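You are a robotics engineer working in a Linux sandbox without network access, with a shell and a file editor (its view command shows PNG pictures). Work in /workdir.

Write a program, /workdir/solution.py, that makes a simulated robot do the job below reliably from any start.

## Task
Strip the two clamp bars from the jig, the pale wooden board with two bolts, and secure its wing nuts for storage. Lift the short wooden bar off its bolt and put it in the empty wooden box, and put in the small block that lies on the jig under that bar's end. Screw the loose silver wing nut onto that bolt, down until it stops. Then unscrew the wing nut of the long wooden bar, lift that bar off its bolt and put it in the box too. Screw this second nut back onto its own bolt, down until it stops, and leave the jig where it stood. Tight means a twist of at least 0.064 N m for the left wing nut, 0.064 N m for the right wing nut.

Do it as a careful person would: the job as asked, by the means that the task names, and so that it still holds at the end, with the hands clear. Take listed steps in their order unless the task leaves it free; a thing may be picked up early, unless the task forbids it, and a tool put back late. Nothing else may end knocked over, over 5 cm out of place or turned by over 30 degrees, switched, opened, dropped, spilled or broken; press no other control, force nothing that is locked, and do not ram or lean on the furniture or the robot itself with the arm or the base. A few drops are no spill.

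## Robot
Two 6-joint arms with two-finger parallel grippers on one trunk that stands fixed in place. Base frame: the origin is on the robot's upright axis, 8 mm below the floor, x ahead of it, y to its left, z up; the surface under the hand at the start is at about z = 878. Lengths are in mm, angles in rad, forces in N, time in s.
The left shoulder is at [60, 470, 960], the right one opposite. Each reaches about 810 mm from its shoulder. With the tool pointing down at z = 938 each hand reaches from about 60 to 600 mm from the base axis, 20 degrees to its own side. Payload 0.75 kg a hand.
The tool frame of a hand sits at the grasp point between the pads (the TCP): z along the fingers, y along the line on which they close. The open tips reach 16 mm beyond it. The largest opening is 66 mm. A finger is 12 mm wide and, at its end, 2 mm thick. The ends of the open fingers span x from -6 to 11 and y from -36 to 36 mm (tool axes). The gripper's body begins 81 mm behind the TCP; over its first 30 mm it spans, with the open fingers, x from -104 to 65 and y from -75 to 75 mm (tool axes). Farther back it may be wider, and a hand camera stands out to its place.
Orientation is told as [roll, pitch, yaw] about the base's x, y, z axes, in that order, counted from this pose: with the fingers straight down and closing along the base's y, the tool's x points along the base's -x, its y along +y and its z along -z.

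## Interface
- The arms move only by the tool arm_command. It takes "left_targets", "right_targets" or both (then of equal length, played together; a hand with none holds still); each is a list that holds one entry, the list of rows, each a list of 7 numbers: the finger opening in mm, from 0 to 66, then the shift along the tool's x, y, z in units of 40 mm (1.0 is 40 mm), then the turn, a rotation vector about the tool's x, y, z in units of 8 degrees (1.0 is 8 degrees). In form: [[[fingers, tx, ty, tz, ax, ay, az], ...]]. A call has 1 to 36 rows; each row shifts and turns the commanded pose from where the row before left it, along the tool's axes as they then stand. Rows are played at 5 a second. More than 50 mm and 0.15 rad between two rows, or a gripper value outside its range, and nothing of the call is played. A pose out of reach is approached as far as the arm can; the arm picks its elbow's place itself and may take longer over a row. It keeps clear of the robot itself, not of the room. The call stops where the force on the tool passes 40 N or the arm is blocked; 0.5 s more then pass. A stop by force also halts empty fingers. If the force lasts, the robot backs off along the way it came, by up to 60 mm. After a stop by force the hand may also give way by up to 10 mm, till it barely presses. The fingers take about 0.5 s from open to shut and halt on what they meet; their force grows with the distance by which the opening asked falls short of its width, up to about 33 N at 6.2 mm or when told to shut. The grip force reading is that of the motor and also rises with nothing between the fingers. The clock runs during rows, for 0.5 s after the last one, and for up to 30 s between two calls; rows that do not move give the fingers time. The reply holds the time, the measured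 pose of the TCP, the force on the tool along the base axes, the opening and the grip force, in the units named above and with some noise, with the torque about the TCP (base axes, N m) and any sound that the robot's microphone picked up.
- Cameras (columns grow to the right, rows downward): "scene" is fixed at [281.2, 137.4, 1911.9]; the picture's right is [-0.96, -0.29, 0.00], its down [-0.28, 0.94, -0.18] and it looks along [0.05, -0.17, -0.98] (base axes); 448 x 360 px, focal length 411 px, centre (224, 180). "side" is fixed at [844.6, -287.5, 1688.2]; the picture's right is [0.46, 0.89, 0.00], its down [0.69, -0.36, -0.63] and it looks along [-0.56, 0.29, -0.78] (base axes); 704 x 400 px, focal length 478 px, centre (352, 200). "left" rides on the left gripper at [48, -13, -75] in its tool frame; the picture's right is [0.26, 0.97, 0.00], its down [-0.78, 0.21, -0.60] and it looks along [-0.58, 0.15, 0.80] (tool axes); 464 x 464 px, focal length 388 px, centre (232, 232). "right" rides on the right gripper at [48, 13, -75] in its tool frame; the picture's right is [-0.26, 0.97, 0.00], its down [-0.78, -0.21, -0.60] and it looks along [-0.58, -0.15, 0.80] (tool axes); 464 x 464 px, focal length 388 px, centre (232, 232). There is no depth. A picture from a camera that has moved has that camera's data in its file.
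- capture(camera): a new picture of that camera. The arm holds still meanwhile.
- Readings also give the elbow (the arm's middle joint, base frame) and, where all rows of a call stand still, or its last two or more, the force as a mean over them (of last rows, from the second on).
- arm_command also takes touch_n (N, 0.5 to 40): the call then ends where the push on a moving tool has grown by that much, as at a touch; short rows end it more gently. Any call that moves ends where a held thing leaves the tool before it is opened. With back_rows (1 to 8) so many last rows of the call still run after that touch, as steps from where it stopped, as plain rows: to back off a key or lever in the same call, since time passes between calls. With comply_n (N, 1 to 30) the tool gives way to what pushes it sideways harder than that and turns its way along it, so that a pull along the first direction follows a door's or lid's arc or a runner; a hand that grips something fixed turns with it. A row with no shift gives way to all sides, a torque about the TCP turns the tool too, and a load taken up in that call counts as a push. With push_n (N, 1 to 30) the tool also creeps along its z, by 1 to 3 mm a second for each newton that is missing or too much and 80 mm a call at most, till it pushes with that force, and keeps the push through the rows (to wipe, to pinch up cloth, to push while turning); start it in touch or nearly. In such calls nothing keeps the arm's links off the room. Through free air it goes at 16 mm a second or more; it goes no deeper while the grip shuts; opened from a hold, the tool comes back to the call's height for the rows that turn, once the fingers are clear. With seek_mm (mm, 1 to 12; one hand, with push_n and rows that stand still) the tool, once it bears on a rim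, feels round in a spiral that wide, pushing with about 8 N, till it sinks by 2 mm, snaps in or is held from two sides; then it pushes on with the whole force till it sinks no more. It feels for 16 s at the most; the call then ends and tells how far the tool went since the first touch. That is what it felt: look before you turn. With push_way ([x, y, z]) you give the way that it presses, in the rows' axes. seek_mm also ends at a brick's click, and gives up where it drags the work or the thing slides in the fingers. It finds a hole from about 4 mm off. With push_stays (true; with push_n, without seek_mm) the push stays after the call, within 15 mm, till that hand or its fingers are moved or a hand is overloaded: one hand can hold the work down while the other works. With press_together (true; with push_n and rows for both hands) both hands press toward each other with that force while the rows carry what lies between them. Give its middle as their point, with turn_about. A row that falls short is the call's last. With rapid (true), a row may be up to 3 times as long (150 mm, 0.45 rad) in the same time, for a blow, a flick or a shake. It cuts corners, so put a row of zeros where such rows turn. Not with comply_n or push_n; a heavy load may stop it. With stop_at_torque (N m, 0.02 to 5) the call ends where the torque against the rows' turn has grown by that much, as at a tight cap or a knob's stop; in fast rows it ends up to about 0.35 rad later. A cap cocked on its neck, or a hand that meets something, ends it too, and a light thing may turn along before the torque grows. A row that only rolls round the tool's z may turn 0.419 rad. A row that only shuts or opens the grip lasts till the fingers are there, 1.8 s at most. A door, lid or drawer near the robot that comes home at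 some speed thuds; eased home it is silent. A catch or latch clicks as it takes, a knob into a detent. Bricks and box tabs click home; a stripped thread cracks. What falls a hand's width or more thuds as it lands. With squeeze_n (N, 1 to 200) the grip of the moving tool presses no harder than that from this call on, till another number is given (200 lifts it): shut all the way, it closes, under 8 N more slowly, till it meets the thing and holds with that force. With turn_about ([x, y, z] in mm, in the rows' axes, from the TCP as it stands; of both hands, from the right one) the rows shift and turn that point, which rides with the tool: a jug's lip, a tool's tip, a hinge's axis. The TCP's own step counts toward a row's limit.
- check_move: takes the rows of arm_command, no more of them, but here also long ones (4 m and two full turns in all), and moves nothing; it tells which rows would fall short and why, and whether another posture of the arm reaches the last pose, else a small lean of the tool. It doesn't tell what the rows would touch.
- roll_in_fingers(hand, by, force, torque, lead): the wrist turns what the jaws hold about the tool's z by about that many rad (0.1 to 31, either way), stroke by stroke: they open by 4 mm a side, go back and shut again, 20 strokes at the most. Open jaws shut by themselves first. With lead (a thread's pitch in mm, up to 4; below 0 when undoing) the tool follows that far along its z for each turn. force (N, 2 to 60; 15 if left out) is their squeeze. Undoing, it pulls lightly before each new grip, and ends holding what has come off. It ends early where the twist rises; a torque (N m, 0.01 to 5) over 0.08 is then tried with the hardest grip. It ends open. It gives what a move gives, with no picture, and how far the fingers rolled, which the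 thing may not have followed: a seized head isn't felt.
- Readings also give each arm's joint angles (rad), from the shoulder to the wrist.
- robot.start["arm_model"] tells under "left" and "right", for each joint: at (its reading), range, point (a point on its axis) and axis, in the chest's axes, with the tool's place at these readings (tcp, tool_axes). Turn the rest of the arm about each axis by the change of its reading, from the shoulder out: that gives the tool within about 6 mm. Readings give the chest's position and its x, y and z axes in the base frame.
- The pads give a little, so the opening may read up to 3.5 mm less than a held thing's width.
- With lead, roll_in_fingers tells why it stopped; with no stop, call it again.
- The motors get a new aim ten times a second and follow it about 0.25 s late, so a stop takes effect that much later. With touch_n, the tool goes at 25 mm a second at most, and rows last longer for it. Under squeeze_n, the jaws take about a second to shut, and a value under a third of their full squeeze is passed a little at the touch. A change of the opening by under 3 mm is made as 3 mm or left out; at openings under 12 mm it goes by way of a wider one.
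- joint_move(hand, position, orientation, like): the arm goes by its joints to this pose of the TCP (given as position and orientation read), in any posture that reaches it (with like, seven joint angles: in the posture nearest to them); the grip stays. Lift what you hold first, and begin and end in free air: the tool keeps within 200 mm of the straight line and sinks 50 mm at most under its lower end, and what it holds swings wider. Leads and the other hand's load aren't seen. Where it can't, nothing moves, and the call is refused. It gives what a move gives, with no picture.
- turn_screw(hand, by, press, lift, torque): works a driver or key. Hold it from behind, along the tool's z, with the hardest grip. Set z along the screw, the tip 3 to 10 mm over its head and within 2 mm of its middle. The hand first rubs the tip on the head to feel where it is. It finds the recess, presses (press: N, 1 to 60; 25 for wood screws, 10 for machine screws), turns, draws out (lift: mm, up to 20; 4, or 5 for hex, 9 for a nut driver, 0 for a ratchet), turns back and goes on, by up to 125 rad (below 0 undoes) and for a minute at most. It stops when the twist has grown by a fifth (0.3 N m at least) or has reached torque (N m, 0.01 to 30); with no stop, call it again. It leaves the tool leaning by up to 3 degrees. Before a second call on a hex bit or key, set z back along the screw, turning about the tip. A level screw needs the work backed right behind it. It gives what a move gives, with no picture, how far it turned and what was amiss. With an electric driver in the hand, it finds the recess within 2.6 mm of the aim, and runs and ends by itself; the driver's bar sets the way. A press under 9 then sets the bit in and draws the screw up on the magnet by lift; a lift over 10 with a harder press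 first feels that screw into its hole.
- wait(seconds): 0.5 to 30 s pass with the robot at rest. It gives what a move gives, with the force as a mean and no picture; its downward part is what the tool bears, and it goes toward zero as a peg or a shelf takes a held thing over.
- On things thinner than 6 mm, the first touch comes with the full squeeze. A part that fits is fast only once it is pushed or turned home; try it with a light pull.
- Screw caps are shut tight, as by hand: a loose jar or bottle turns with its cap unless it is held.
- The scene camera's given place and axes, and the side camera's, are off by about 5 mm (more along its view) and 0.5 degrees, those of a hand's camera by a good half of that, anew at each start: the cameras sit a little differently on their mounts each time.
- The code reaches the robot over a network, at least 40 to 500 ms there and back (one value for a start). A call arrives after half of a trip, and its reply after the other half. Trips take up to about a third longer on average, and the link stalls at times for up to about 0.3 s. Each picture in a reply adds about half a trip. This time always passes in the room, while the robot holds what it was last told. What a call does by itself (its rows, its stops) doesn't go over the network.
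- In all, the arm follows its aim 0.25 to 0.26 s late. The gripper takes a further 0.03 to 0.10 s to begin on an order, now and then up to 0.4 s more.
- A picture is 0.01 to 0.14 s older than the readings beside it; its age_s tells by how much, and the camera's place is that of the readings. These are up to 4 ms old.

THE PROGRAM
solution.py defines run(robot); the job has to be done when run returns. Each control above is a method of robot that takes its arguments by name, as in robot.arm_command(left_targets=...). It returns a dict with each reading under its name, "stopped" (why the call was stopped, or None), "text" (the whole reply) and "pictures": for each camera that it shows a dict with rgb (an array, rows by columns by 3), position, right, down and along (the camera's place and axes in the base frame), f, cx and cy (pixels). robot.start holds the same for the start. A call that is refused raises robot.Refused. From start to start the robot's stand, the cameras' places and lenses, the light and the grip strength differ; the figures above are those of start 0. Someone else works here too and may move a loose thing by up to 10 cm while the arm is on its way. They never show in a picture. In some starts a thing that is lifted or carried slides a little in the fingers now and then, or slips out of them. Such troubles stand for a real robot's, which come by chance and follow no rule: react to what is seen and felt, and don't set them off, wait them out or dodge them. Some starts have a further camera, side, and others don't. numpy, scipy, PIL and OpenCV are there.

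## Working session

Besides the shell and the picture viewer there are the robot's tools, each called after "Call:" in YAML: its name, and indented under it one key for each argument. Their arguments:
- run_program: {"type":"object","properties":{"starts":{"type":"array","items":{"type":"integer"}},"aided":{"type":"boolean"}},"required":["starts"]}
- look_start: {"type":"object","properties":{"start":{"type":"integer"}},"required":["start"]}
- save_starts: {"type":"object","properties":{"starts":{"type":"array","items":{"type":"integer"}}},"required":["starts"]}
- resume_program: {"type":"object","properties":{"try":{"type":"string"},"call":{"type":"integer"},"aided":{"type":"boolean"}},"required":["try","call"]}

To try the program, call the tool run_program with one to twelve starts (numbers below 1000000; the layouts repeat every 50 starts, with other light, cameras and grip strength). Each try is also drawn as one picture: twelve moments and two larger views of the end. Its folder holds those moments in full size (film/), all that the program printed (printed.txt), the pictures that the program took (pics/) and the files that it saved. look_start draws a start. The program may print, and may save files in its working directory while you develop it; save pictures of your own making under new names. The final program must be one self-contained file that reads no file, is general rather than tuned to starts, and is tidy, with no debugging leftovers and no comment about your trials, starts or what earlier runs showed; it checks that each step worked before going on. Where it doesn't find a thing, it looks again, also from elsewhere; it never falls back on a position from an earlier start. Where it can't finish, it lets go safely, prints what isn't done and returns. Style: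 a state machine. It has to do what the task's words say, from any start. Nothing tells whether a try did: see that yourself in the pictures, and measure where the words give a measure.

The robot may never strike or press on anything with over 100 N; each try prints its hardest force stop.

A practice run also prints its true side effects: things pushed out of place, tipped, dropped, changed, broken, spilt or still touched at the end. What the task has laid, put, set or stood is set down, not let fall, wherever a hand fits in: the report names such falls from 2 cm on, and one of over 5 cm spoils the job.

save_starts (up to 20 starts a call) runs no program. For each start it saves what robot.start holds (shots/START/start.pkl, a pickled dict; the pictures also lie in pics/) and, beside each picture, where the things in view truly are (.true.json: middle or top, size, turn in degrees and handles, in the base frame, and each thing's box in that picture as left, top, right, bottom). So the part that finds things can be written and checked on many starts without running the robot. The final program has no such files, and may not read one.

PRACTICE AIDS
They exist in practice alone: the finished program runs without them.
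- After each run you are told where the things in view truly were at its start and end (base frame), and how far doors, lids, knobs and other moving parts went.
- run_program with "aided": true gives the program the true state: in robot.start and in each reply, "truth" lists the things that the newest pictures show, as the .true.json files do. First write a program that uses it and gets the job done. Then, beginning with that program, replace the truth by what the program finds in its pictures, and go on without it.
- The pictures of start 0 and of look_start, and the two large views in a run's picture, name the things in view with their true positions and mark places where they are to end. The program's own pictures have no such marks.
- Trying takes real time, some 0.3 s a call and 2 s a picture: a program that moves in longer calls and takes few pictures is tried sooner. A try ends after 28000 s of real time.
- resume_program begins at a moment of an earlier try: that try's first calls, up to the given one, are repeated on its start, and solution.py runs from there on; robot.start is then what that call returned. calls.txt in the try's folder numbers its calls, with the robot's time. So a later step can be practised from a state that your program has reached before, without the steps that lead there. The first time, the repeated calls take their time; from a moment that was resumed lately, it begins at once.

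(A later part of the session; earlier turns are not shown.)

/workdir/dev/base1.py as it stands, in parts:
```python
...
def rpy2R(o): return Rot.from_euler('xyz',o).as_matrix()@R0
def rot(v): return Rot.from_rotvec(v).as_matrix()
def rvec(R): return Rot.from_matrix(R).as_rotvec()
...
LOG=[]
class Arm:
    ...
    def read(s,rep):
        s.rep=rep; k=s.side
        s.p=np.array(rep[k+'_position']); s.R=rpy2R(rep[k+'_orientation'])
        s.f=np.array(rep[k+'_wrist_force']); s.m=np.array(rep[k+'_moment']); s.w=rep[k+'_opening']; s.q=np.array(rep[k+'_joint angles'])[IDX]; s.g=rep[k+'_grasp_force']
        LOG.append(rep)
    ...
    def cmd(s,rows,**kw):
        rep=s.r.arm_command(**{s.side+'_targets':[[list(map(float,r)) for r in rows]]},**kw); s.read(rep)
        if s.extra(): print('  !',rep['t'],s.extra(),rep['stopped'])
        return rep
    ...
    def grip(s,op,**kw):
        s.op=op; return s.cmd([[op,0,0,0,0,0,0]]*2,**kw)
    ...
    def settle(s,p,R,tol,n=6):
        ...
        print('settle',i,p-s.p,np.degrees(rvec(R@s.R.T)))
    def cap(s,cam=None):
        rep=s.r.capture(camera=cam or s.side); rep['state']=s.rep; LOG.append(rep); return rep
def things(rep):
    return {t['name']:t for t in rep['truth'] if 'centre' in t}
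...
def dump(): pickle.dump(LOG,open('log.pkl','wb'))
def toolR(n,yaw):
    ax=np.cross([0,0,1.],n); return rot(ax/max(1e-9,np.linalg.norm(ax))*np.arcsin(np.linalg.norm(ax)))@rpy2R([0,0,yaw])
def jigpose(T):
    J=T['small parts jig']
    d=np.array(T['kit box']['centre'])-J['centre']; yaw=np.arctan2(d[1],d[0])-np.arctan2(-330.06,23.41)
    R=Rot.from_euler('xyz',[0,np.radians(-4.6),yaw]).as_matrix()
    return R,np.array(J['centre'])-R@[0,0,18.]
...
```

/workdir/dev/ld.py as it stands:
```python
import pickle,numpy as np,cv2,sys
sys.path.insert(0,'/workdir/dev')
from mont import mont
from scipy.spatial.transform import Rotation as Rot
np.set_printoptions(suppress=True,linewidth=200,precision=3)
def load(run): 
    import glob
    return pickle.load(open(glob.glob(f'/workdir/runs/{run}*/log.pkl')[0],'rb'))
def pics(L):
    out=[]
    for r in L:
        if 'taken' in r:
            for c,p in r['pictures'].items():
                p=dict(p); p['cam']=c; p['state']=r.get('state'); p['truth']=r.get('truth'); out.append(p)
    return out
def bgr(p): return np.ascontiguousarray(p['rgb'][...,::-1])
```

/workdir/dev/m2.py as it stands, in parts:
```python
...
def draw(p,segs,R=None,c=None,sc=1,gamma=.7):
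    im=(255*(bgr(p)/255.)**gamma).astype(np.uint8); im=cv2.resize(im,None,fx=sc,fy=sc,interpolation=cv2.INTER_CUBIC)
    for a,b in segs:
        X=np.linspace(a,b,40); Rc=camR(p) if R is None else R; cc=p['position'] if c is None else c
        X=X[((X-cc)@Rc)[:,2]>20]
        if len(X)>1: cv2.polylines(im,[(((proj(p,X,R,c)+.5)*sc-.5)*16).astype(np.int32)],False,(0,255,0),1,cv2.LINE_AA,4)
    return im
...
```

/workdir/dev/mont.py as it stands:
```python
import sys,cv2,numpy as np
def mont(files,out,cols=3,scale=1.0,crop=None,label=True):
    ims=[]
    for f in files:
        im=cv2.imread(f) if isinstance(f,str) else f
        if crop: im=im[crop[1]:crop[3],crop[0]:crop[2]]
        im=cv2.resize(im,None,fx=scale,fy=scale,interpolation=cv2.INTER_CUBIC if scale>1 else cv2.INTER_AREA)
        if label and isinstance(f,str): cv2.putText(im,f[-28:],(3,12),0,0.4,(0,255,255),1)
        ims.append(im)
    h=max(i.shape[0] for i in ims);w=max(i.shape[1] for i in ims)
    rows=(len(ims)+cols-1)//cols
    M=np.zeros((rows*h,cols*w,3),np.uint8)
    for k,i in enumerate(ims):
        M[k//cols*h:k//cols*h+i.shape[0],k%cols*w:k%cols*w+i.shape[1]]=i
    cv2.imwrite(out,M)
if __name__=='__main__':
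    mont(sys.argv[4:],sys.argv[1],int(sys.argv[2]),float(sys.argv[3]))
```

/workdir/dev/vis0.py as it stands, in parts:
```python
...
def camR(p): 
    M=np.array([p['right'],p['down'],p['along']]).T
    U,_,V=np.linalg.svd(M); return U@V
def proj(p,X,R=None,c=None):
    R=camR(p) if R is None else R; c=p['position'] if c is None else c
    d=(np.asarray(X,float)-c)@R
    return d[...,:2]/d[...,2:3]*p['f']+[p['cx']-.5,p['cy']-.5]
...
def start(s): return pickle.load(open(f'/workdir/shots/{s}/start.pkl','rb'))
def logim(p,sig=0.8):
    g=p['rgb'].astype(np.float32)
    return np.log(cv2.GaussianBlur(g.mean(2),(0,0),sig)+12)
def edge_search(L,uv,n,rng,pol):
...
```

```bash
cd /workdir; head -44 runs/007_start18/printed.txt | sed 's/\[356.0, 185.0, 72.0\]//; s/\[19.0, 26.0, 16.0\]//; s/\.0//g' | cut -c1-170; python3 - <<'E'
import sys; sys.path.insert(0,'dev')
from ld import *
P=pics(load('007'))
mont([(255*(bgr(p)/255.)**.7).astype(np.uint8) for p in P[:7]+P[-1:]],'/tmp/a.png',4,1.1,crop=(70,20,400,330))
E
```

```text
settle 5 [-0.5   0.36 -0.43] [ 0.17  0.15 -0.14]
[ 0.95  0.55  13 -07  1.5  -2.79]
settle 1 [-0.6   03 -0.18] [0.4  0.28 0.47]
settle 0 [ 0.34 -04 -0.14] [ 0.    0.   -0.29]
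  ! 23.1 ['stopped in row 3 (left hand): the held thing left the tool; the commanded pose is now the measured one'] stopped in row 3 (left hand): the held thing left the 
0 w 26.1 19.1 mz 09 p [374.8  55.8 921. ] left wing [371, 47, 913] y-94 t5  small par [379, 82, 897] y-94 t5 
0 w 26.1 17.2 mz -04 p [374.8  56.  920.9] left wing [368, 48, 913] y21 t5  small par [376, 82, 897] y-94 t5 
  ! 30 ['left hand out of reach, approached as far as the arm can: row 11 (row 11: joint 6 at its end (1 is at the shoulder); short by 1 mm and 0.262 rad)'] None
1 w 17.2 17.5 mz -02 p [373.4  55.5 921.4] left wing [369, 46, 913] y133 t5  small par [377, 80, 897] y-93 t5 
1 w 17.2 17.5 mz 02 p [373.5  54.8 921.3] left wing [368, 48, 914] y-70 t4  small par [376, 82, 897] y-93 t5 
2 w 26.4 26.1 mz -07 p [372.6  56.2 919.5] left wing [366, 50, 915] y92 t4  small par [375, 85, 897] y-94 t4 
2 w 26.4 25.7 mz 0 p [372.9  55.8 920.1] left wing [367, 48, 916] y-106 t1  small par [374, 82, 898] y-94 t1 
settle 5 [-0.16  0.36 -1.64] [-0.55 -0.6  -0.29]
3 w 17.5 17.8 mz -07 p [364.3  47.9 931.5] left wing [358, 44, 915] y-47 t5  small par [366, 78, 897] y-94 t5 
3 w 17.5 17.8 mz 0 p [363.4  47.8 931.5] left wing [358, 35, 916] y114 t4  small par [366, 70, 897] y-93 t4 
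4 w 28.7 28.7 mz -02 p [363.2  48.2 933.3] left wing [357, 42, 916] y-94 t4  small par [365, 77, 897] y-93 t5 
4 w 28.7 28.7 mz -05 p [363.5  48.  933.8] left wing [359, 38, 918] y65 t2  small par [367, 72, 897] y-93 t2 
5 w 19.5 19.8 mz -04 p [363.6  48.1 933.1] left wing [356, 38, 917] y122 t4  small par [364, 72, 897] y-93 t5 
5 w 19.5 17.8 mz -01 p [361.3  46.2 933.1] left wing [363, 36, 918] y-106 t4  small par [370, 70, 897] y-91 t5 
settle 2 [ 0.54  0.36 -0.74] [ 06 -0.11  0.12]
6 w 19.8 17.8 mz -04 p [334.4  20.2 930. ] left wing [327, 8, 918] y-61 t5  small par [334, 42, 897] y-91 t5 
6 w 19.8 17.2 mz -02 p [335.2  16.6 932. ] left wing [332, 12, 920] y98 t1  small par [338, 46, 898] y-92 t0 
  ! 119.2 ['stopped in row 7 (left hand): the held thing left the tool; the commanded pose is now the measured one'] stopped in row 7 (left hand): the held thing left the
7 w 27.7 18.8 mz 02 p [333.6  20.4 928.9] left wing [328, 15, 919] y-173 t5  small par [336, 50, 897] y-92 t5 
7 w 27.7 18.2 mz 02 p [333.5  21.  928.6] left wing [328, 11, 919] y-58 t5  small par [335, 46, 897] y-91 t5 
8 w 28.4 28.4 mz -0.12 p [334.1  20.6 930.1] left wing [328, 13, 920] y102 t4  small par [335, 48, 897] y-91 t5 
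8 w 28.4 27.4 mz -01 p [334.1  20.6 928.7] left wing [328, 13, 920] y-93 t4  small par [335, 48, 897] y-91 t4 
settle 5 [1.94 0.76 16] [-0.2  -0.28  0.11]
9 w 18.5 18.5 mz 01 p [326.8  13.6 930.3] left wing [320, 5, 920] y-40 t5  small par [327, 39, 897] y-91 t5 
9 w 18.5 18.8 mz -06 p [326.   13.6 930. ] left wing [320, 5, 921] y121 t5  small par [327, 39, 897] y-91 t5 
10 w 28.4 28.4 mz -01 p [326.5  13.4 929.7] left wing [320, 6, 922] y-79 t5  small par [327, 41, 897] y-91 t5 
10 w 28.4 28.1 mz 0 p [326.6  13.9 929.7] left wing [320, 6, 923] y81 t3  small par [327, 41, 897] y-91 t3 
  ! 175.2 ['stopped in row 5 (left hand): the held thing left the tool; the commanded pose is now the measured one'] stopped in row 5 (left hand): the held thing left the
11 w 19.1 17.8 mz 03 p [325.3  13.9 929.2] left wing [318, 3, 923] y156 t4  small par [325, 38, 897] y-91 t4 
11 w 19.1 17.5 mz -05 p [323.2  12.8 929. ] left wing [328, 8, 923] y-145 t5  small par [335, 42, 897] y-89 t5 
  ! 182.2 ['left hand out of reach, approached as far as the arm can: row 13 (row 13: joint 6 at its end (1 is at the shoulder); short by 1 mm and 0.227 rad)'] None
settle 4 [ 0.14 -0.84  26] [-0.22  08 -0.13]
12 w 21.1 17.5 mz -08 p [327.7  -0.7 934.3] left wing [320, -3, 923] y-46 t5  small par [326, 32, 897] y-89 t5 
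12 w 21.1 17.2 mz -03 p [324.5  -0.2 934.5] left wing [318, -13, 924] y116 t5  small par [324, 22, 897] y-89 t5 
13 w 28.7 28.7 mz -04 p [324.5  -0.8 933.7] left wing [316, -6, 924] y-86 t4  small par [323, 29, 897] y-89 t5 
13 w 28.7 28.7 mz -03 p [324.4  -0.8 933.6] left wing [319, -11, 925] y74 t3  small par [324, 24, 897] y-89 t3 
14 w 17.8 17.8 mz -0.1 p [324.3  -0.9 932. ] left wing [317, -8, 925] y-141 t4  small par [323, 27, 897] y-89 t5 
14 w 17.8 17.8 mz 01 p [324.1  -1.1 932. ] left wing [318, -10, 926] y15 t4  small par [324, 24, 897] y-89 t4 
settle 5 [ 1.24 -2.44  1.56] [-0.55 -0.39 -0.13]
```

View /tmp/a.png

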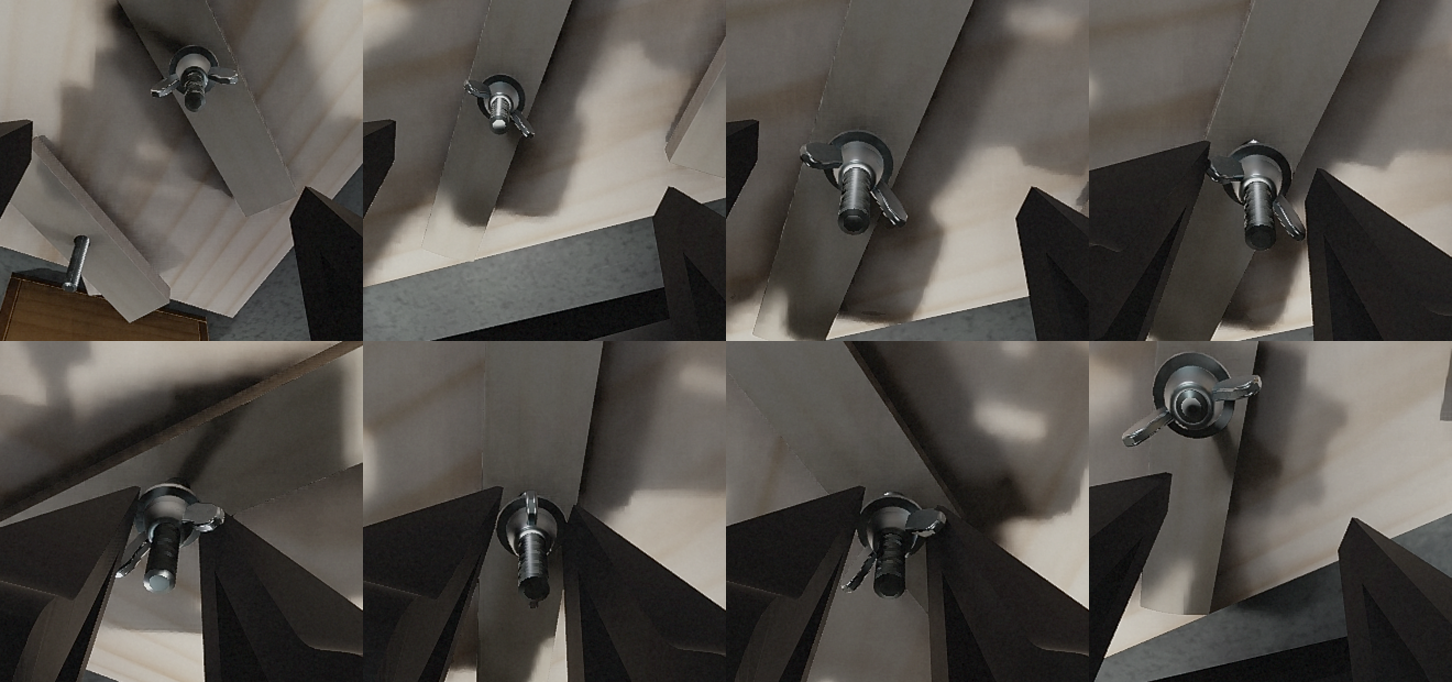

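```bash
cd /workdir; python3 - <<'E'
s=open('dev/base1.py').read()
add='''
    def lean(s,p,up,D=585):
        sh=s.P[1]; h=(sh-p)*[1,1,0]; h/=np.linalg.norm(h); ax=np.cross([0,0,1.],h)
        for a in np.radians(np.arange(0,60,.5)):
            u=rot(ax*a)@up
            if np.linalg.norm(p+200*u-sh)<=D: break
        return u
    def yaw(s):
        u=-s.R[:,2]; M=toolR(u,0).T@s.R; y=-np.arctan2(M[1,0],M[0,0])
        g=(s.q[5]-s.q[0])*(1 if s.side=='left' else -1)
        return g+(y-g+np.pi)%(2*np.pi)-np.pi
    def fly(s,p,up,yaw,op=None,step=35,tol=None,**kw):
        if op is not None: s.op=op
        p=np.array(p,float); u0=-s.R[:,2]; y0=s.yaw()
        n=max(1,int(np.ceil(np.linalg.norm(p-s.p)/step)),int(np.ceil(np.hypot(yaw-y0,np.linalg.norm(up-u0))/.135)))
        rows=[]; pp,Rp=s.p,s.R
        for t in np.arange(1,n+1)/n:
            u=u0+(up-u0)*t; Rn=toolR(u/np.linalg.norm(u),y0+(yaw-y0)*t); pn=s.p+(p-s.p)*t
            rows.append([s.op,*(Rp.T@(pn-pp)/40),*(rvec(Rp.T@Rn)/U)]); pp,Rp=pn,Rn
        for i in range(0,len(rows),36): rep=s.cmd(rows[i:i+36],**kw)
        if tol: s.settle(p,Rp,tol)
    def reach(s,p,yaw,up=np.array([0,0,1.]),**kw):
        p=np.array(p,float); s.fly(p,s.lean(p,up),yaw,**kw)
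    def cap(s'''
s=s.replace("\n    def cap(s",add,1)
open('dev/base1.py','w').write(s)
E
cat > dev/e5.py <<'E'
def run(robot):
    T=things(robot.start); LOG.append(robot.start)
    R=Arm(robot,'right'); L=Arm(robot,'left')
    RJ,tJ=jigpose(T); W=lambda *x:RJ@x+tJ
    R.reach([250,-300,1124.],0)
    for p,y in [((-60,20,260),0),((-40,0,200),-.8),((-20,-40,200),-1.5),((-10,-60,150),-1.5),((-10,-34,110),-1.5),((-10,-34,110),-2.6),((-10,-34,110),-3.6),((-10,-34,110),-.4),((-10,-34,110),.7),((-10,-34,110),1.7),((-20,60,170),1.2),((-14,-134,115),0),((-14,-134,115),-1.2),((-14,-134,115),-2.4)]:
        L.reach(W(*p),y); L.cap()
    L.reach(W(0,60,100),0.); 
    for op in (66,44,30,18,66): L.grip(op); L.cap()
    L.reach([250,330,1124.],0)
    for p,y in [((-60,-200,240),0),((-50,-170,200),.8),((-30,-150,170),1.5),((-14,-134,110),1.5),((-14,-134,110),2.6),((-14,-134,110),3.6),((-14,-134,110),.4),((-14,-134,110),-.7),((-14,-134,110),-1.7),((0,-170,110),.9)]:
        R.reach(W(*p),y); R.cap()
    R.reach(W(-20,-120,120),1.5); 
    for op in (66,44,30,18,66): R.grip(op); R.cap()
    N=np.array(T['right wing nut']['centre']); B=np.array(T['kit box']['centre'])
    for p,y in [(N+[0,0,130],1.),(N+[0,0,130],0),(N+[0,0,70],0),(N+[0,0,45],0),(N+[0,0,45],1.5),(N+[0,0,150],1.5),(B+[-40,0,200],0),(B+[0,0,150],-1.5),(B+[0,0,100],1.5)]:
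        R.reach(p,y); R.cap()
    R.reach([250,-300,1124.],0)
    R.cap('scene'); R.cap('side')
    dump()
E
cat dev/base1.py dev/e5.py > solution.py
```

```text
(no output)
```

Call:
run_program:
  starts: [3,11,26,35]
  aided: true

```text
start 3: the program ran to its end; ended at 120 s after 93 calls; force stops 0; side effects: none; picture: runs/008_start3/film.png
truly, at the start (base frame, mm): short hold-down bar middle [323.0, 41.0, 897.0], turned -31.0 degrees; kit box top [361.0, -155.0, 868.0], turned -90.0 degrees; heel block middle [337.0, 15.0, 886.0], turned -60.0 degrees; small parts jig middle [339.0, 175.0, 897.0], turned -90.0 degrees; long hold-down bar middle [331.0, 143.0, 885.0], turned -36.0 degrees; left wing nut middle [333.0, 140.0, 913.0], turned -90.0 degrees; kit box middle [361.0, -155.0, 893.0], turned -90.0 degrees; right wing nut middle [231.0, -55.0, 871.0], turned -90.0 degrees; pine offcut middle [505.0, -226.0, 870.0], turned -125.0 degrees; pine offcut middle [511.0, -271.0, 870.0], turned -9.0 degrees; pine offcut middle [502.0, -316.0, 870.0], turned -133.0 degrees
truly, at the end (base frame, mm): short hold-down bar middle [323.0, 41.0, 897.0], turned -31.0 degrees; kit box top [361.0, -155.0, 868.0], turned -90.0 degrees; heel block middle [337.0, 15.0, 886.0], turned -60.0 degrees; small parts jig middle [339.0, 175.0, 897.0], turned -90.0 degrees; long hold-down bar middle [331.0, 143.0, 885.0], turned -36.0 degrees; kit box middle [361.0, -155.0, 893.0], turned -90.0 degrees; left wing nut middle [333.0, 140.0, 913.0], turned -90.0 degrees; pine offcut middle [502.0, -316.0, 870.0], turned -133.0 degrees; pine offcut middle [511.0, -271.0, 870.0], turned -9.0 degrees; right wing nut middle [231.0, -55.0, 871.0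], turned -90.0 degrees; pine offcut middle [505.0, -226.0, 870.0], turned -125.0 degrees; sanding block middle [510.0, -496.0, 878.0], turned -82.0 degrees

start 11: the program ran to its end; ended at 115 s after 93 calls; force stops 0; side effects: none; picture: runs/008_start11/film.png
truly, at the start (base frame, mm): short hold-down bar middle [366.0, -13.0, 897.0], turned -29.0 degrees; kit box top [411.0, -208.0, 868.0], turned -88.0 degrees; heel block middle [381.0, -39.0, 886.0], turned -58.0 degrees; small parts jig middle [378.0, 121.0, 898.0], turned -88.0 degrees; long hold-down bar middle [371.0, 89.0, 885.0], turned -34.0 degrees; left wing nut middle [373.0, 86.0, 914.0], turned -88.0 degrees; right wing nut middle [278.0, -112.0, 871.0], turned -88.0 degrees; kit box middle [411.0, -208.0, 893.0], turned -88.0 degrees; pine offcut middle [558.0, -274.0, 870.0], turned -123.0 degrees; pine offcut middle [565.0, -318.0, 870.0], turned -7.0 degrees; pine offcut middle [558.0, -364.0, 870.0], turned -132.0 degrees
truly, at the end (base frame, mm): short hold-down bar middle [366.0, -13.0, 897.0], turned -29.0 degrees; kit box top [411.0, -208.0, 868.0], turned -88.0 degrees; heel block middle [381.0, -39.0, 886.0], turned -58.0 degrees; small parts jig middle [378.0, 121.0, 898.0], turned -88.0 degrees; long hold-down bar middle [371.0, 89.0, 885.0], turned -34.0 degrees; kit box middle [411.0, -208.0, 893.0], turned -88.0 degrees; right wing nut middle [278.0, -112.0, 871.0], turned -88.0 degrees; left wing nut middle [373.0, 86.0, 914.0], turned -88.0 degrees; pine offcut middle [558.0, -274.0, 870.0], turned -123.0 degrees; pine offcut middle [565.0, -318.0, 870.0], turned -7.0 degrees; pine offcut middle [558.0, -364.0, 870.0], turned -132.0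 degrees

start 26: the program ran to its end; ended at 109 s after 93 calls; force stops 0; side effects: none; picture: runs/008_start26/film.png
truly, at the start (base frame, mm): short hold-down bar middle [389.0, -35.0, 895.0], turned -35.0 degrees; kit box top [417.0, -233.0, 866.0], turned -93.0 degrees; heel block middle [402.0, -61.0, 885.0], turned -63.0 degrees; small parts jig middle [413.0, 98.0, 896.0], turned -93.0 degrees; long hold-down bar middle [403.0, 66.0, 883.0], turned -40.0 degrees; left wing nut middle [405.0, 63.0, 912.0], turned -93.0 degrees; kit box middle [417.0, -233.0, 891.0], turned -93.0 degrees; right wing nut middle [293.0, -126.0, 869.0], turned -93.0 degrees; pine offcut middle [556.0, -311.0, 868.0], turned -128.0 degrees; pine offcut middle [560.0, -356.0, 868.0], turned -12.0 degrees; pine offcut middle [546.0, -399.0, 871.0], turned -137.0 degrees
truly, at the end (base frame, mm): short hold-down bar middle [389.0, -35.0, 895.0], turned -35.0 degrees; kit box top [417.0, -233.0, 866.0], turned -93.0 degrees; heel block middle [402.0, -61.0, 885.0], turned -63.0 degrees; small parts jig middle [413.0, 98.0, 896.0], turned -93.0 degrees; long hold-down bar middle [403.0, 66.0, 883.0], turned -40.0 degrees; kit box middle [417.0, -233.0, 891.0], turned -93.0 degrees; right wing nut middle [293.0, -126.0, 869.0], turned -93.0 degrees; left wing nut middle [405.0, 63.0, 912.0], turned -93.0 degrees; pine offcut middle [556.0, -311.0, 868.0], turned -128.0 degrees; pine offcut middle [560.0, -356.0, 868.0], turned -12.0 degrees; pine offcut middle [546.0, -399.0, 871.0], turned -137.0 degrees

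start 35: the program ran to its end; ended at 120 s after 93 calls; force stops 0; side effects: none; picture: runs/008_start35/film.png
truly, at the start (base frame, mm): short hold-down bar middle [460.0, -51.0, 907.0], turned -38.0 degrees; kit box top [476.0, -250.0, 878.0], turned -97.0 degrees; heel block middle [471.0, -78.0, 896.0], turned -66.0 degrees; small parts jig middle [491.0, 80.0, 907.0], turned -97.0 degrees; long hold-down bar middle [480.0, 49.0, 895.0], turned -43.0 degrees; right wing nut middle [358.0, -136.0, 881.0], turned -97.0 degrees; left wing nut middle [481.0, 47.0, 923.0], turned -97.0 degrees; kit box middle [476.0, -250.0, 903.0], turned -97.0 degrees
truly, at the end (base frame, mm): short hold-down bar middle [460.0, -51.0, 907.0], turned -38.0 degrees; kit box top [476.0, -250.0, 878.0], turned -97.0 degrees; heel block middle [471.0, -78.0, 896.0], turned -66.0 degrees; small parts jig middle [491.0, 80.0, 907.0], turned -97.0 degrees; long hold-down bar middle [480.0, 49.0, 895.0], turned -43.0 degrees; right wing nut middle [358.0, -136.0, 881.0], turned -97.0 degrees; kit box middle [476.0, -250.0, 903.0], turned -97.0 degrees; left wing nut middle [481.0, 47.0, 923.0], turned -97.0 degrees; pine offcut middle [611.0, -336.0, 880.0], turned -132.0 degrees; pine offcut middle [612.0, -382.0, 880.0], turned -15.0 degrees; pine offcut middle [598.0, -425.0, 880.0], turned -140.0 degrees
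```

```bash
cd /workdir; ls -la --time-style=full-iso runs/*/printed.txt
```

```text
-rw-r--r-- 1 agent agent 4800 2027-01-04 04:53:20.099613119 +0000 runs/004_start0/printed.txt
-rw-r--r-- 1 agent agent  104 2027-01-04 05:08:05.527650465 +0000 runs/005_start18/printed.txt
-rw-r--r-- 1 agent agent    0 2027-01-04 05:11:21.568496007 +0000 runs/006_start18/printed.txt
-rw-r--r-- 1 agent agent 9245 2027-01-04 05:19:51.909305761 +0000 runs/007_start18/printed.txt
-rw-r--r-- 1 agent agent    0 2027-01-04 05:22:18.479686441 +0000 runs/008_start11/printed.txt
-rw-r--r-- 1 agent agent    0 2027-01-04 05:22:18.003815406 +0000 runs/008_start26/printed.txt
-rw-r--r-- 1 agent agent    0 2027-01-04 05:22:18.094438880 +0000 runs/008_start3/printed.txt
-rw-r--r-- 1 agent agent    0 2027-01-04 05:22:18.359686436 +0000 runs/008_start35/printed.txt
```

```bash
cd /workdir; python3 - <<'E'
import sys; sys.path.insert(0,'dev')
from ld import *
P=pics(load('008_start11'))
g=lambda p:(255*(bgr(p)/255.)**.7).astype(np.uint8)
mont([g(P[i]) for i in (0,1,2,3,19,20,21,22,26,27,28,29)],'/tmp/a.png',4,.9)
E
```

```text
(no output)
```

View /tmp/a.png

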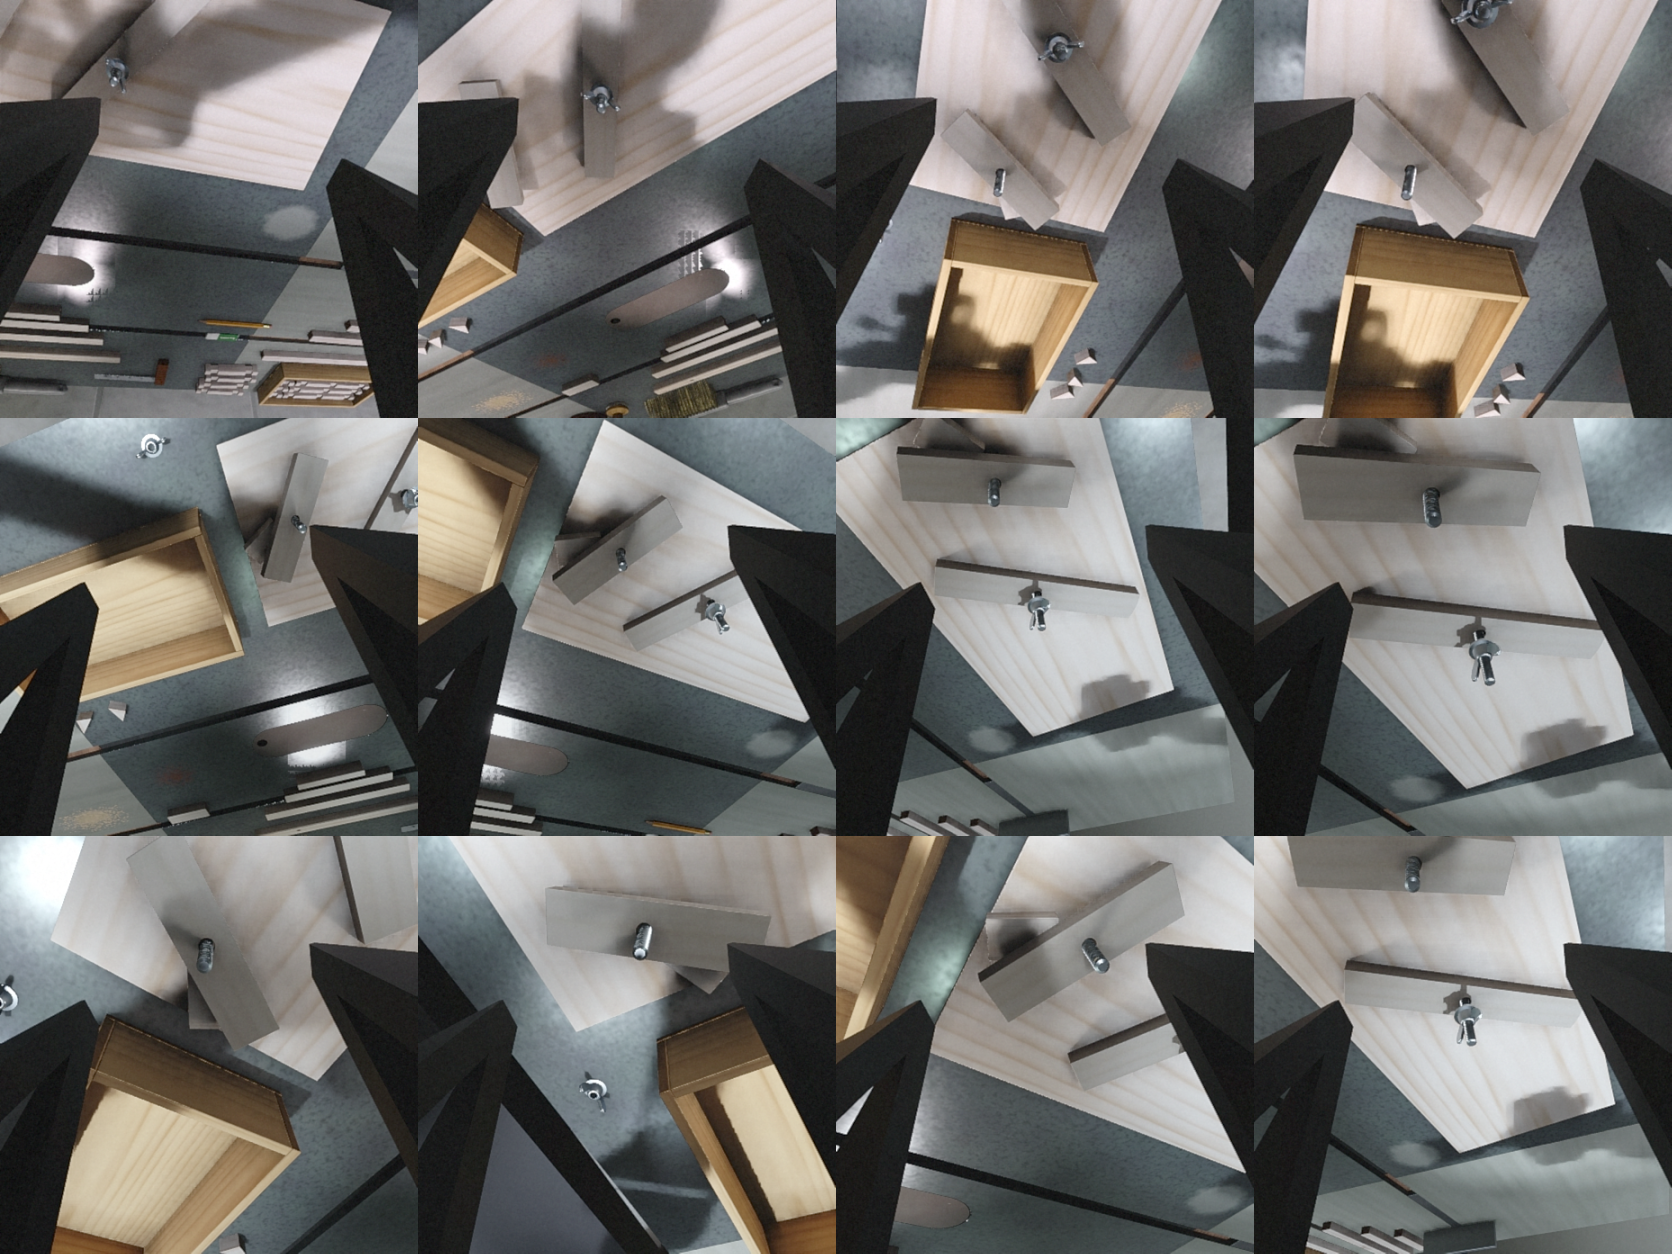

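```bash
cd /workdir; python3 - <<'E'
import sys; sys.path.insert(0,'dev')
from ld import *; from vis0 import *; from kin import *
ims=[]
for run,idx in (('008_start3',(14,15,17)),('008_start11',(29,30,32))):
  P=pics(load(run))
  for i in idx:
    p=P[i]; s=p['state']; side=p['cam']; R=rpy2R(s[side+'_orientation']); t=np.array(s[side+'_position']); w=s[side+'_opening']
    print(side,w,R.T@(p['position']-t),(R.T@camR(p)).T.round(3).tolist(),p['f'])
    im=(255*(bgr(p)/255.)**.45).astype(np.uint8); im=cv2.resize(im,None,fx=2,fy=2,interpolation=cv2.INTER_CUBIC)
    for sg in (-1,1):
        for x,z in ((-6,16),(6,16),(0,0)):
            u=proj(p,R@[x,sg*w/2,z]+t); cv2.circle(im,tuple(((u+.5)*2).astype(int)),2,(0,255,0),-1)
    ims.append(im[160:,:])
mont(ims,'/tmp/a.png',3,.62)
E
```

```text
left 66.1 [ 47.795 -11.954 -75.691] [[0.257, 0.967, -0.0], [-0.776, 0.206, -0.597], [-0.577, 0.153, 0.802]] 388.5
left 43.9 [ 47.482 -12.363 -75.982] [[0.256, 0.967, -0.001], [-0.776, 0.204, -0.596], [-0.576, 0.153, 0.803]] 388.5
left 18.0 [ 47.648 -12.112 -75.69 ] [[0.257, 0.967, 0.0], [-0.776, 0.206, -0.597], [-0.577, 0.153, 0.802]] 388.5
right 65.9 [ 48.186  14.136 -73.691] [[-0.257, 0.967, 0.001], [-0.776, -0.205, -0.597], [-0.577, -0.154, 0.802]] 388.5
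right 44.0 [ 48.014  14.262 -73.628] [[-0.256, 0.967, 0.001], [-0.776, -0.205, -0.597], [-0.577, -0.154, 0.802]] 388.5
right 17.9 [ 48.742  14.495 -73.882] [[-0.256, 0.967, 0.001], [-0.775, -0.204, -0.598], [-0.577, -0.154, 0.802]] 388.5
```

View /tmp/a.png

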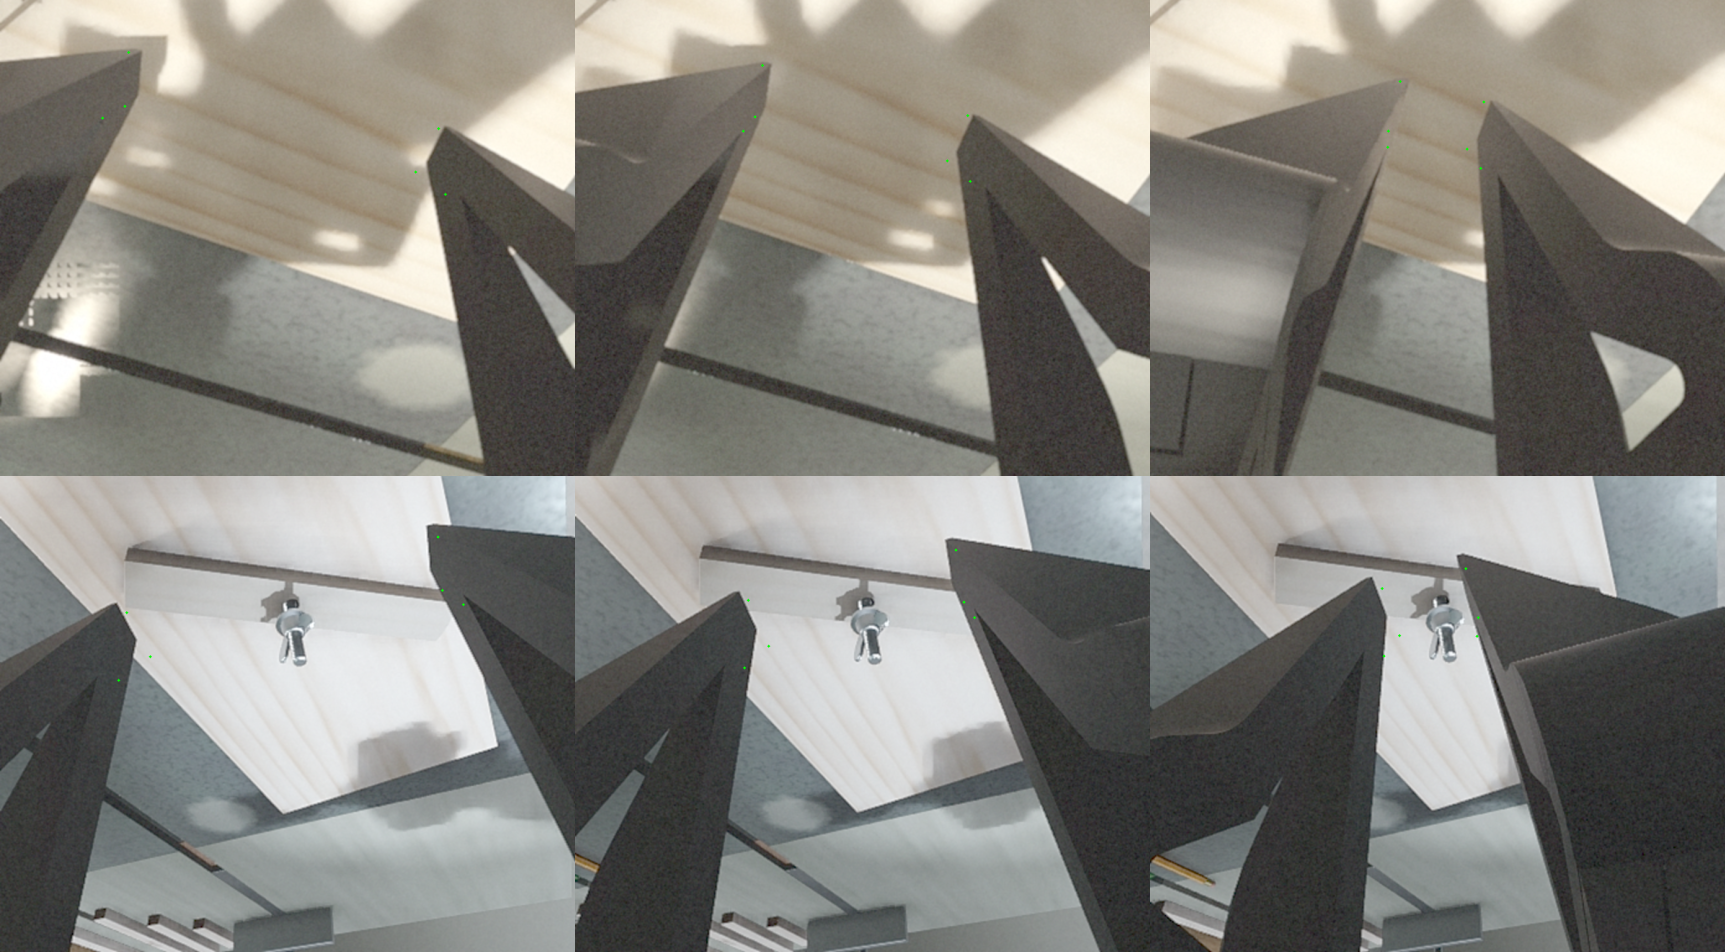

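```bash
cd /workdir; cat > dev/m3.py <<'E'
import sys; sys.path.insert(0,'dev')
from ld import *; from vis0 import *; from kin import *
from scipy.optimize import least_squares
from scipy.sparse import lil_matrix
def nominal(side):
    s=1 if side=='right' else -1
    M=np.array([[-.2565*s,.9665,0],[-.7757,-.205*s,-.5968],[-.577,-.1535*s,.802]]).T
    U,_,V=np.linalg.svd(M); return U@V,np.array([48,13.*s,-75])
D=[]
for s in range(50):
    st=start(s)
    for side in ('left','right'): D.append((f'{s}{side}',side,st['pictures'][side],st[side+'_opening']))
for s in (3,11,26,35):
    P=pics(load(f'008_start{s}/'[:-1]+'/..' if 0 else f'008_start{s}') if s!=3 else pickle.load(open('runs/008_start3/log.pkl','rb')))
    for i in (14,15,16,17,29,30,31,32):
        p=P[i]; D.append((f'{s}{p["cam"]}',p['cam'],p,p['state'][p['cam']+'_opening']))
keys=sorted(set(d[0] for d in D)); 
def lines(m,w):
    x0,x1,sx,dx,dy,y1,zt,y0=m; out=[]
    for s in(-1,1):
        A=np.array([x0,s*(w/2+y0),16]);B=np.array([x1,s*(w/2+y0),16]); C=np.array([x1,s*(w/2+y1),16])
        out+=[(A+(B-A)*.15,A+(B-A)*.85,8,s),(A+np.array([sx,0,-1])*1.5,A+np.array([sx,0,-1])*45,20,s),(C+np.array([dx,s*dy,-1])*1.5,C+np.array([dx,s*dy,-1])*22,20,s)]
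    return out
def samples(m,w):
    X=[];T=[];I=[]
    for a,b,n,s in lines(m,w):
        X.append(np.linspace(a,b,n)); T.append(np.tile((b-a)/np.linalg.norm(b-a),(n,1))); I.append(np.tile([0,s*(w/2+3),5.],(n,1)))
    return np.vstack(X),np.vstack(T),np.vstack(I)
m=np.array([-4.5,5,-.3,.3,.4,1.,16,0]); cams={k:np.zeros(6) for k in keys}
def campose(side,c):
    R,t=nominal(side); return Rot.from_rotvec(c[3:]).as_matrix()@R,t+c[:3]
Ls=[logim(d[2]) for d in D]
def match(d,L,m,c,rng):
    R,t=campose(d[1],c); X,T,I=samples(m,d[3]); p=d[2]
    uv=proj(p,X,R,t); tt=proj(p,X+T*.1,R,t)-uv; n=np.c_[-tt[:,1],tt[:,0]]; n/=np.linalg.norm(n,axis=1)[:,None]
    n*=np.sign(((uv-proj(p,I,R,t))*n).sum(1))[:,None]
    G=cv2.GaussianBlur(p['rgb'].astype(np.float32).mean(2),(0,0),.8)/40
    off,g=edge_search(G if rng<4 else L,uv,n,rng,np.ones(len(uv))); w=np.clip(g/.15-.2,0,1)*((uv>4)&(uv<459)).all(1)
    return uv+n*off[:,None],n,w
def res(d,mt,m,c):
    R,t=campose(d[1],c); return mt[2]*((proj(d[2],samples(m,d[3])[0],R,t)-mt[0])*mt[1]).sum(1)
for it,rng in enumerate((16,12,8,5,3,3,2,2)):
    M=[match(d,L,m,cams[d[0]],rng) for d,L in zip(D,Ls)]
    def f(x):
        return np.concatenate([res(d,mt,x[:8],x[8:].reshape(-1,6)[keys.index(d[0])]) for d,mt in zip(D,M)]+[(x[8:].reshape(-1,6)/[6,6,6,.012,.012,.012]).ravel()])
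    x=np.r_[m,np.concatenate([cams[k] for k in keys])]; n=96
    S=lil_matrix((n*len(D)+6*len(keys),len(x)))
    for i,d in enumerate(D): S[i*n:i*n+n,:8]=1; k=keys.index(d[0]); S[i*n:i*n+n,8+6*k:14+6*k]=1
    for j in range(6*len(keys)): S[n*len(D)+j,8+j]=1
    r=least_squares(f,x,jac_sparsity=S,loss='soft_l1',f_scale=.5,x_scale=np.r_[[1,1,.02,.02,.02,1,1,1],np.tile([1,1,1,.01,.01,.01],len(keys))],max_nfev=12)
    m=r.x[:8]; cams=dict(zip(keys,r.x[8:].reshape(-1,6))); print(rng,m,np.median(abs(r.fun[r.fun!=0])),flush=True)
for side in('left','right'):
    C=np.array([cams[k] for k in keys if side in k]); print(side,C.mean(0),C.std(0))
    G=[]
    for d in D[:100]:
        if d[1]==side:
            st=start(int(d[0][:-len(side)])); R=rpy2R(st[side+'_orientation']); G.append(np.r_[R.T@(d[2]['position']-st[side+'_position'])-nominal(side)[1],Rot.from_matrix(R.T@camR(d[2])@nominal(side)[0].T).as_rotvec(),d[2]['f']])
    G=np.array(G); print('given',G.mean(0),G.std(0)); C=np.array([cams[d[0]] for d in D[:100] if d[1]==side]); print([np.corrcoef(G[:,i],C[:,i])[0,1].round(2) for i in range(6)])
pickle.dump((m,cams),open('dev/fingers.pkl','wb'))
from m2 import draw
mont([draw(d[2],[(a,b) for a,b,_,_ in lines(m,d[3])],*campose(d[1],cams[d[0]]),gamma=.5)[80:] for d in D[100:116:2]],'/tmp/a.png',4,.9)
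E
time python3 dev/m3.py
```

```text
16 [-2.92   6.929 -0.207  0.24   0.336  0.853 16.     0.79 ] 0.7007736274856711
12 [-3.819  6.554 -0.168  0.256  0.271  1.171 16.     1.181] 0.32439238824218214
8 [-4.09   6.385 -0.165  0.258  0.265  1.418 16.     1.4  ] 0.25834596709099067
5 [-4.126  6.4   -0.166  0.257  0.262  1.535 16.     1.536] 0.23418004662110375
3 [-4.175  6.622 -0.164  0.249  0.285  1.23  16.     1.383] 0.15881885872542842
3 [-4.005  6.722 -0.164  0.25   0.286  1.245 16.     1.287] 0.15843259058413323
2 [-3.874  6.806 -0.164  0.249  0.287  1.272 16.     1.222] 0.15203115877488085
2 [-3.816  6.838 -0.164  0.249  0.285  1.341 16.     1.194] 0.1504100700336966
left [-0.249  3.07  -3.603  0.032 -0.003  0.008] [2.057 1.304 3.427 0.007 0.009 0.01 ]
given [ -0.433   1.011  -0.855   0.      0.      0.    388.5  ] [0.118 0.153 0.142 0.001 0.001 0.001 0.   ]
[np.float64(-0.17), np.float64(-0.06), np.float64(-0.25), np.float64(0.18), np.float64(0.12), np.float64(-0.21)]
right [ 0.22  -3.19  -3.922 -0.033  0.    -0.009] [2.001 1.309 2.816 0.007 0.007 0.003]
given [  0.399   1.206   1.351  -0.      0.     -0.001 388.5  ] [0.17  0.162 0.157 0.001 0.001 0.001 0.   ]
[np.float64(0.06), np.float64(0.19), np.float64(0.14), np.float64(0.04), np.float64(-0.18), np.float64(0.13)]
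real	0m49.177s
user	0m58.895s
sys	0m0.547s
```

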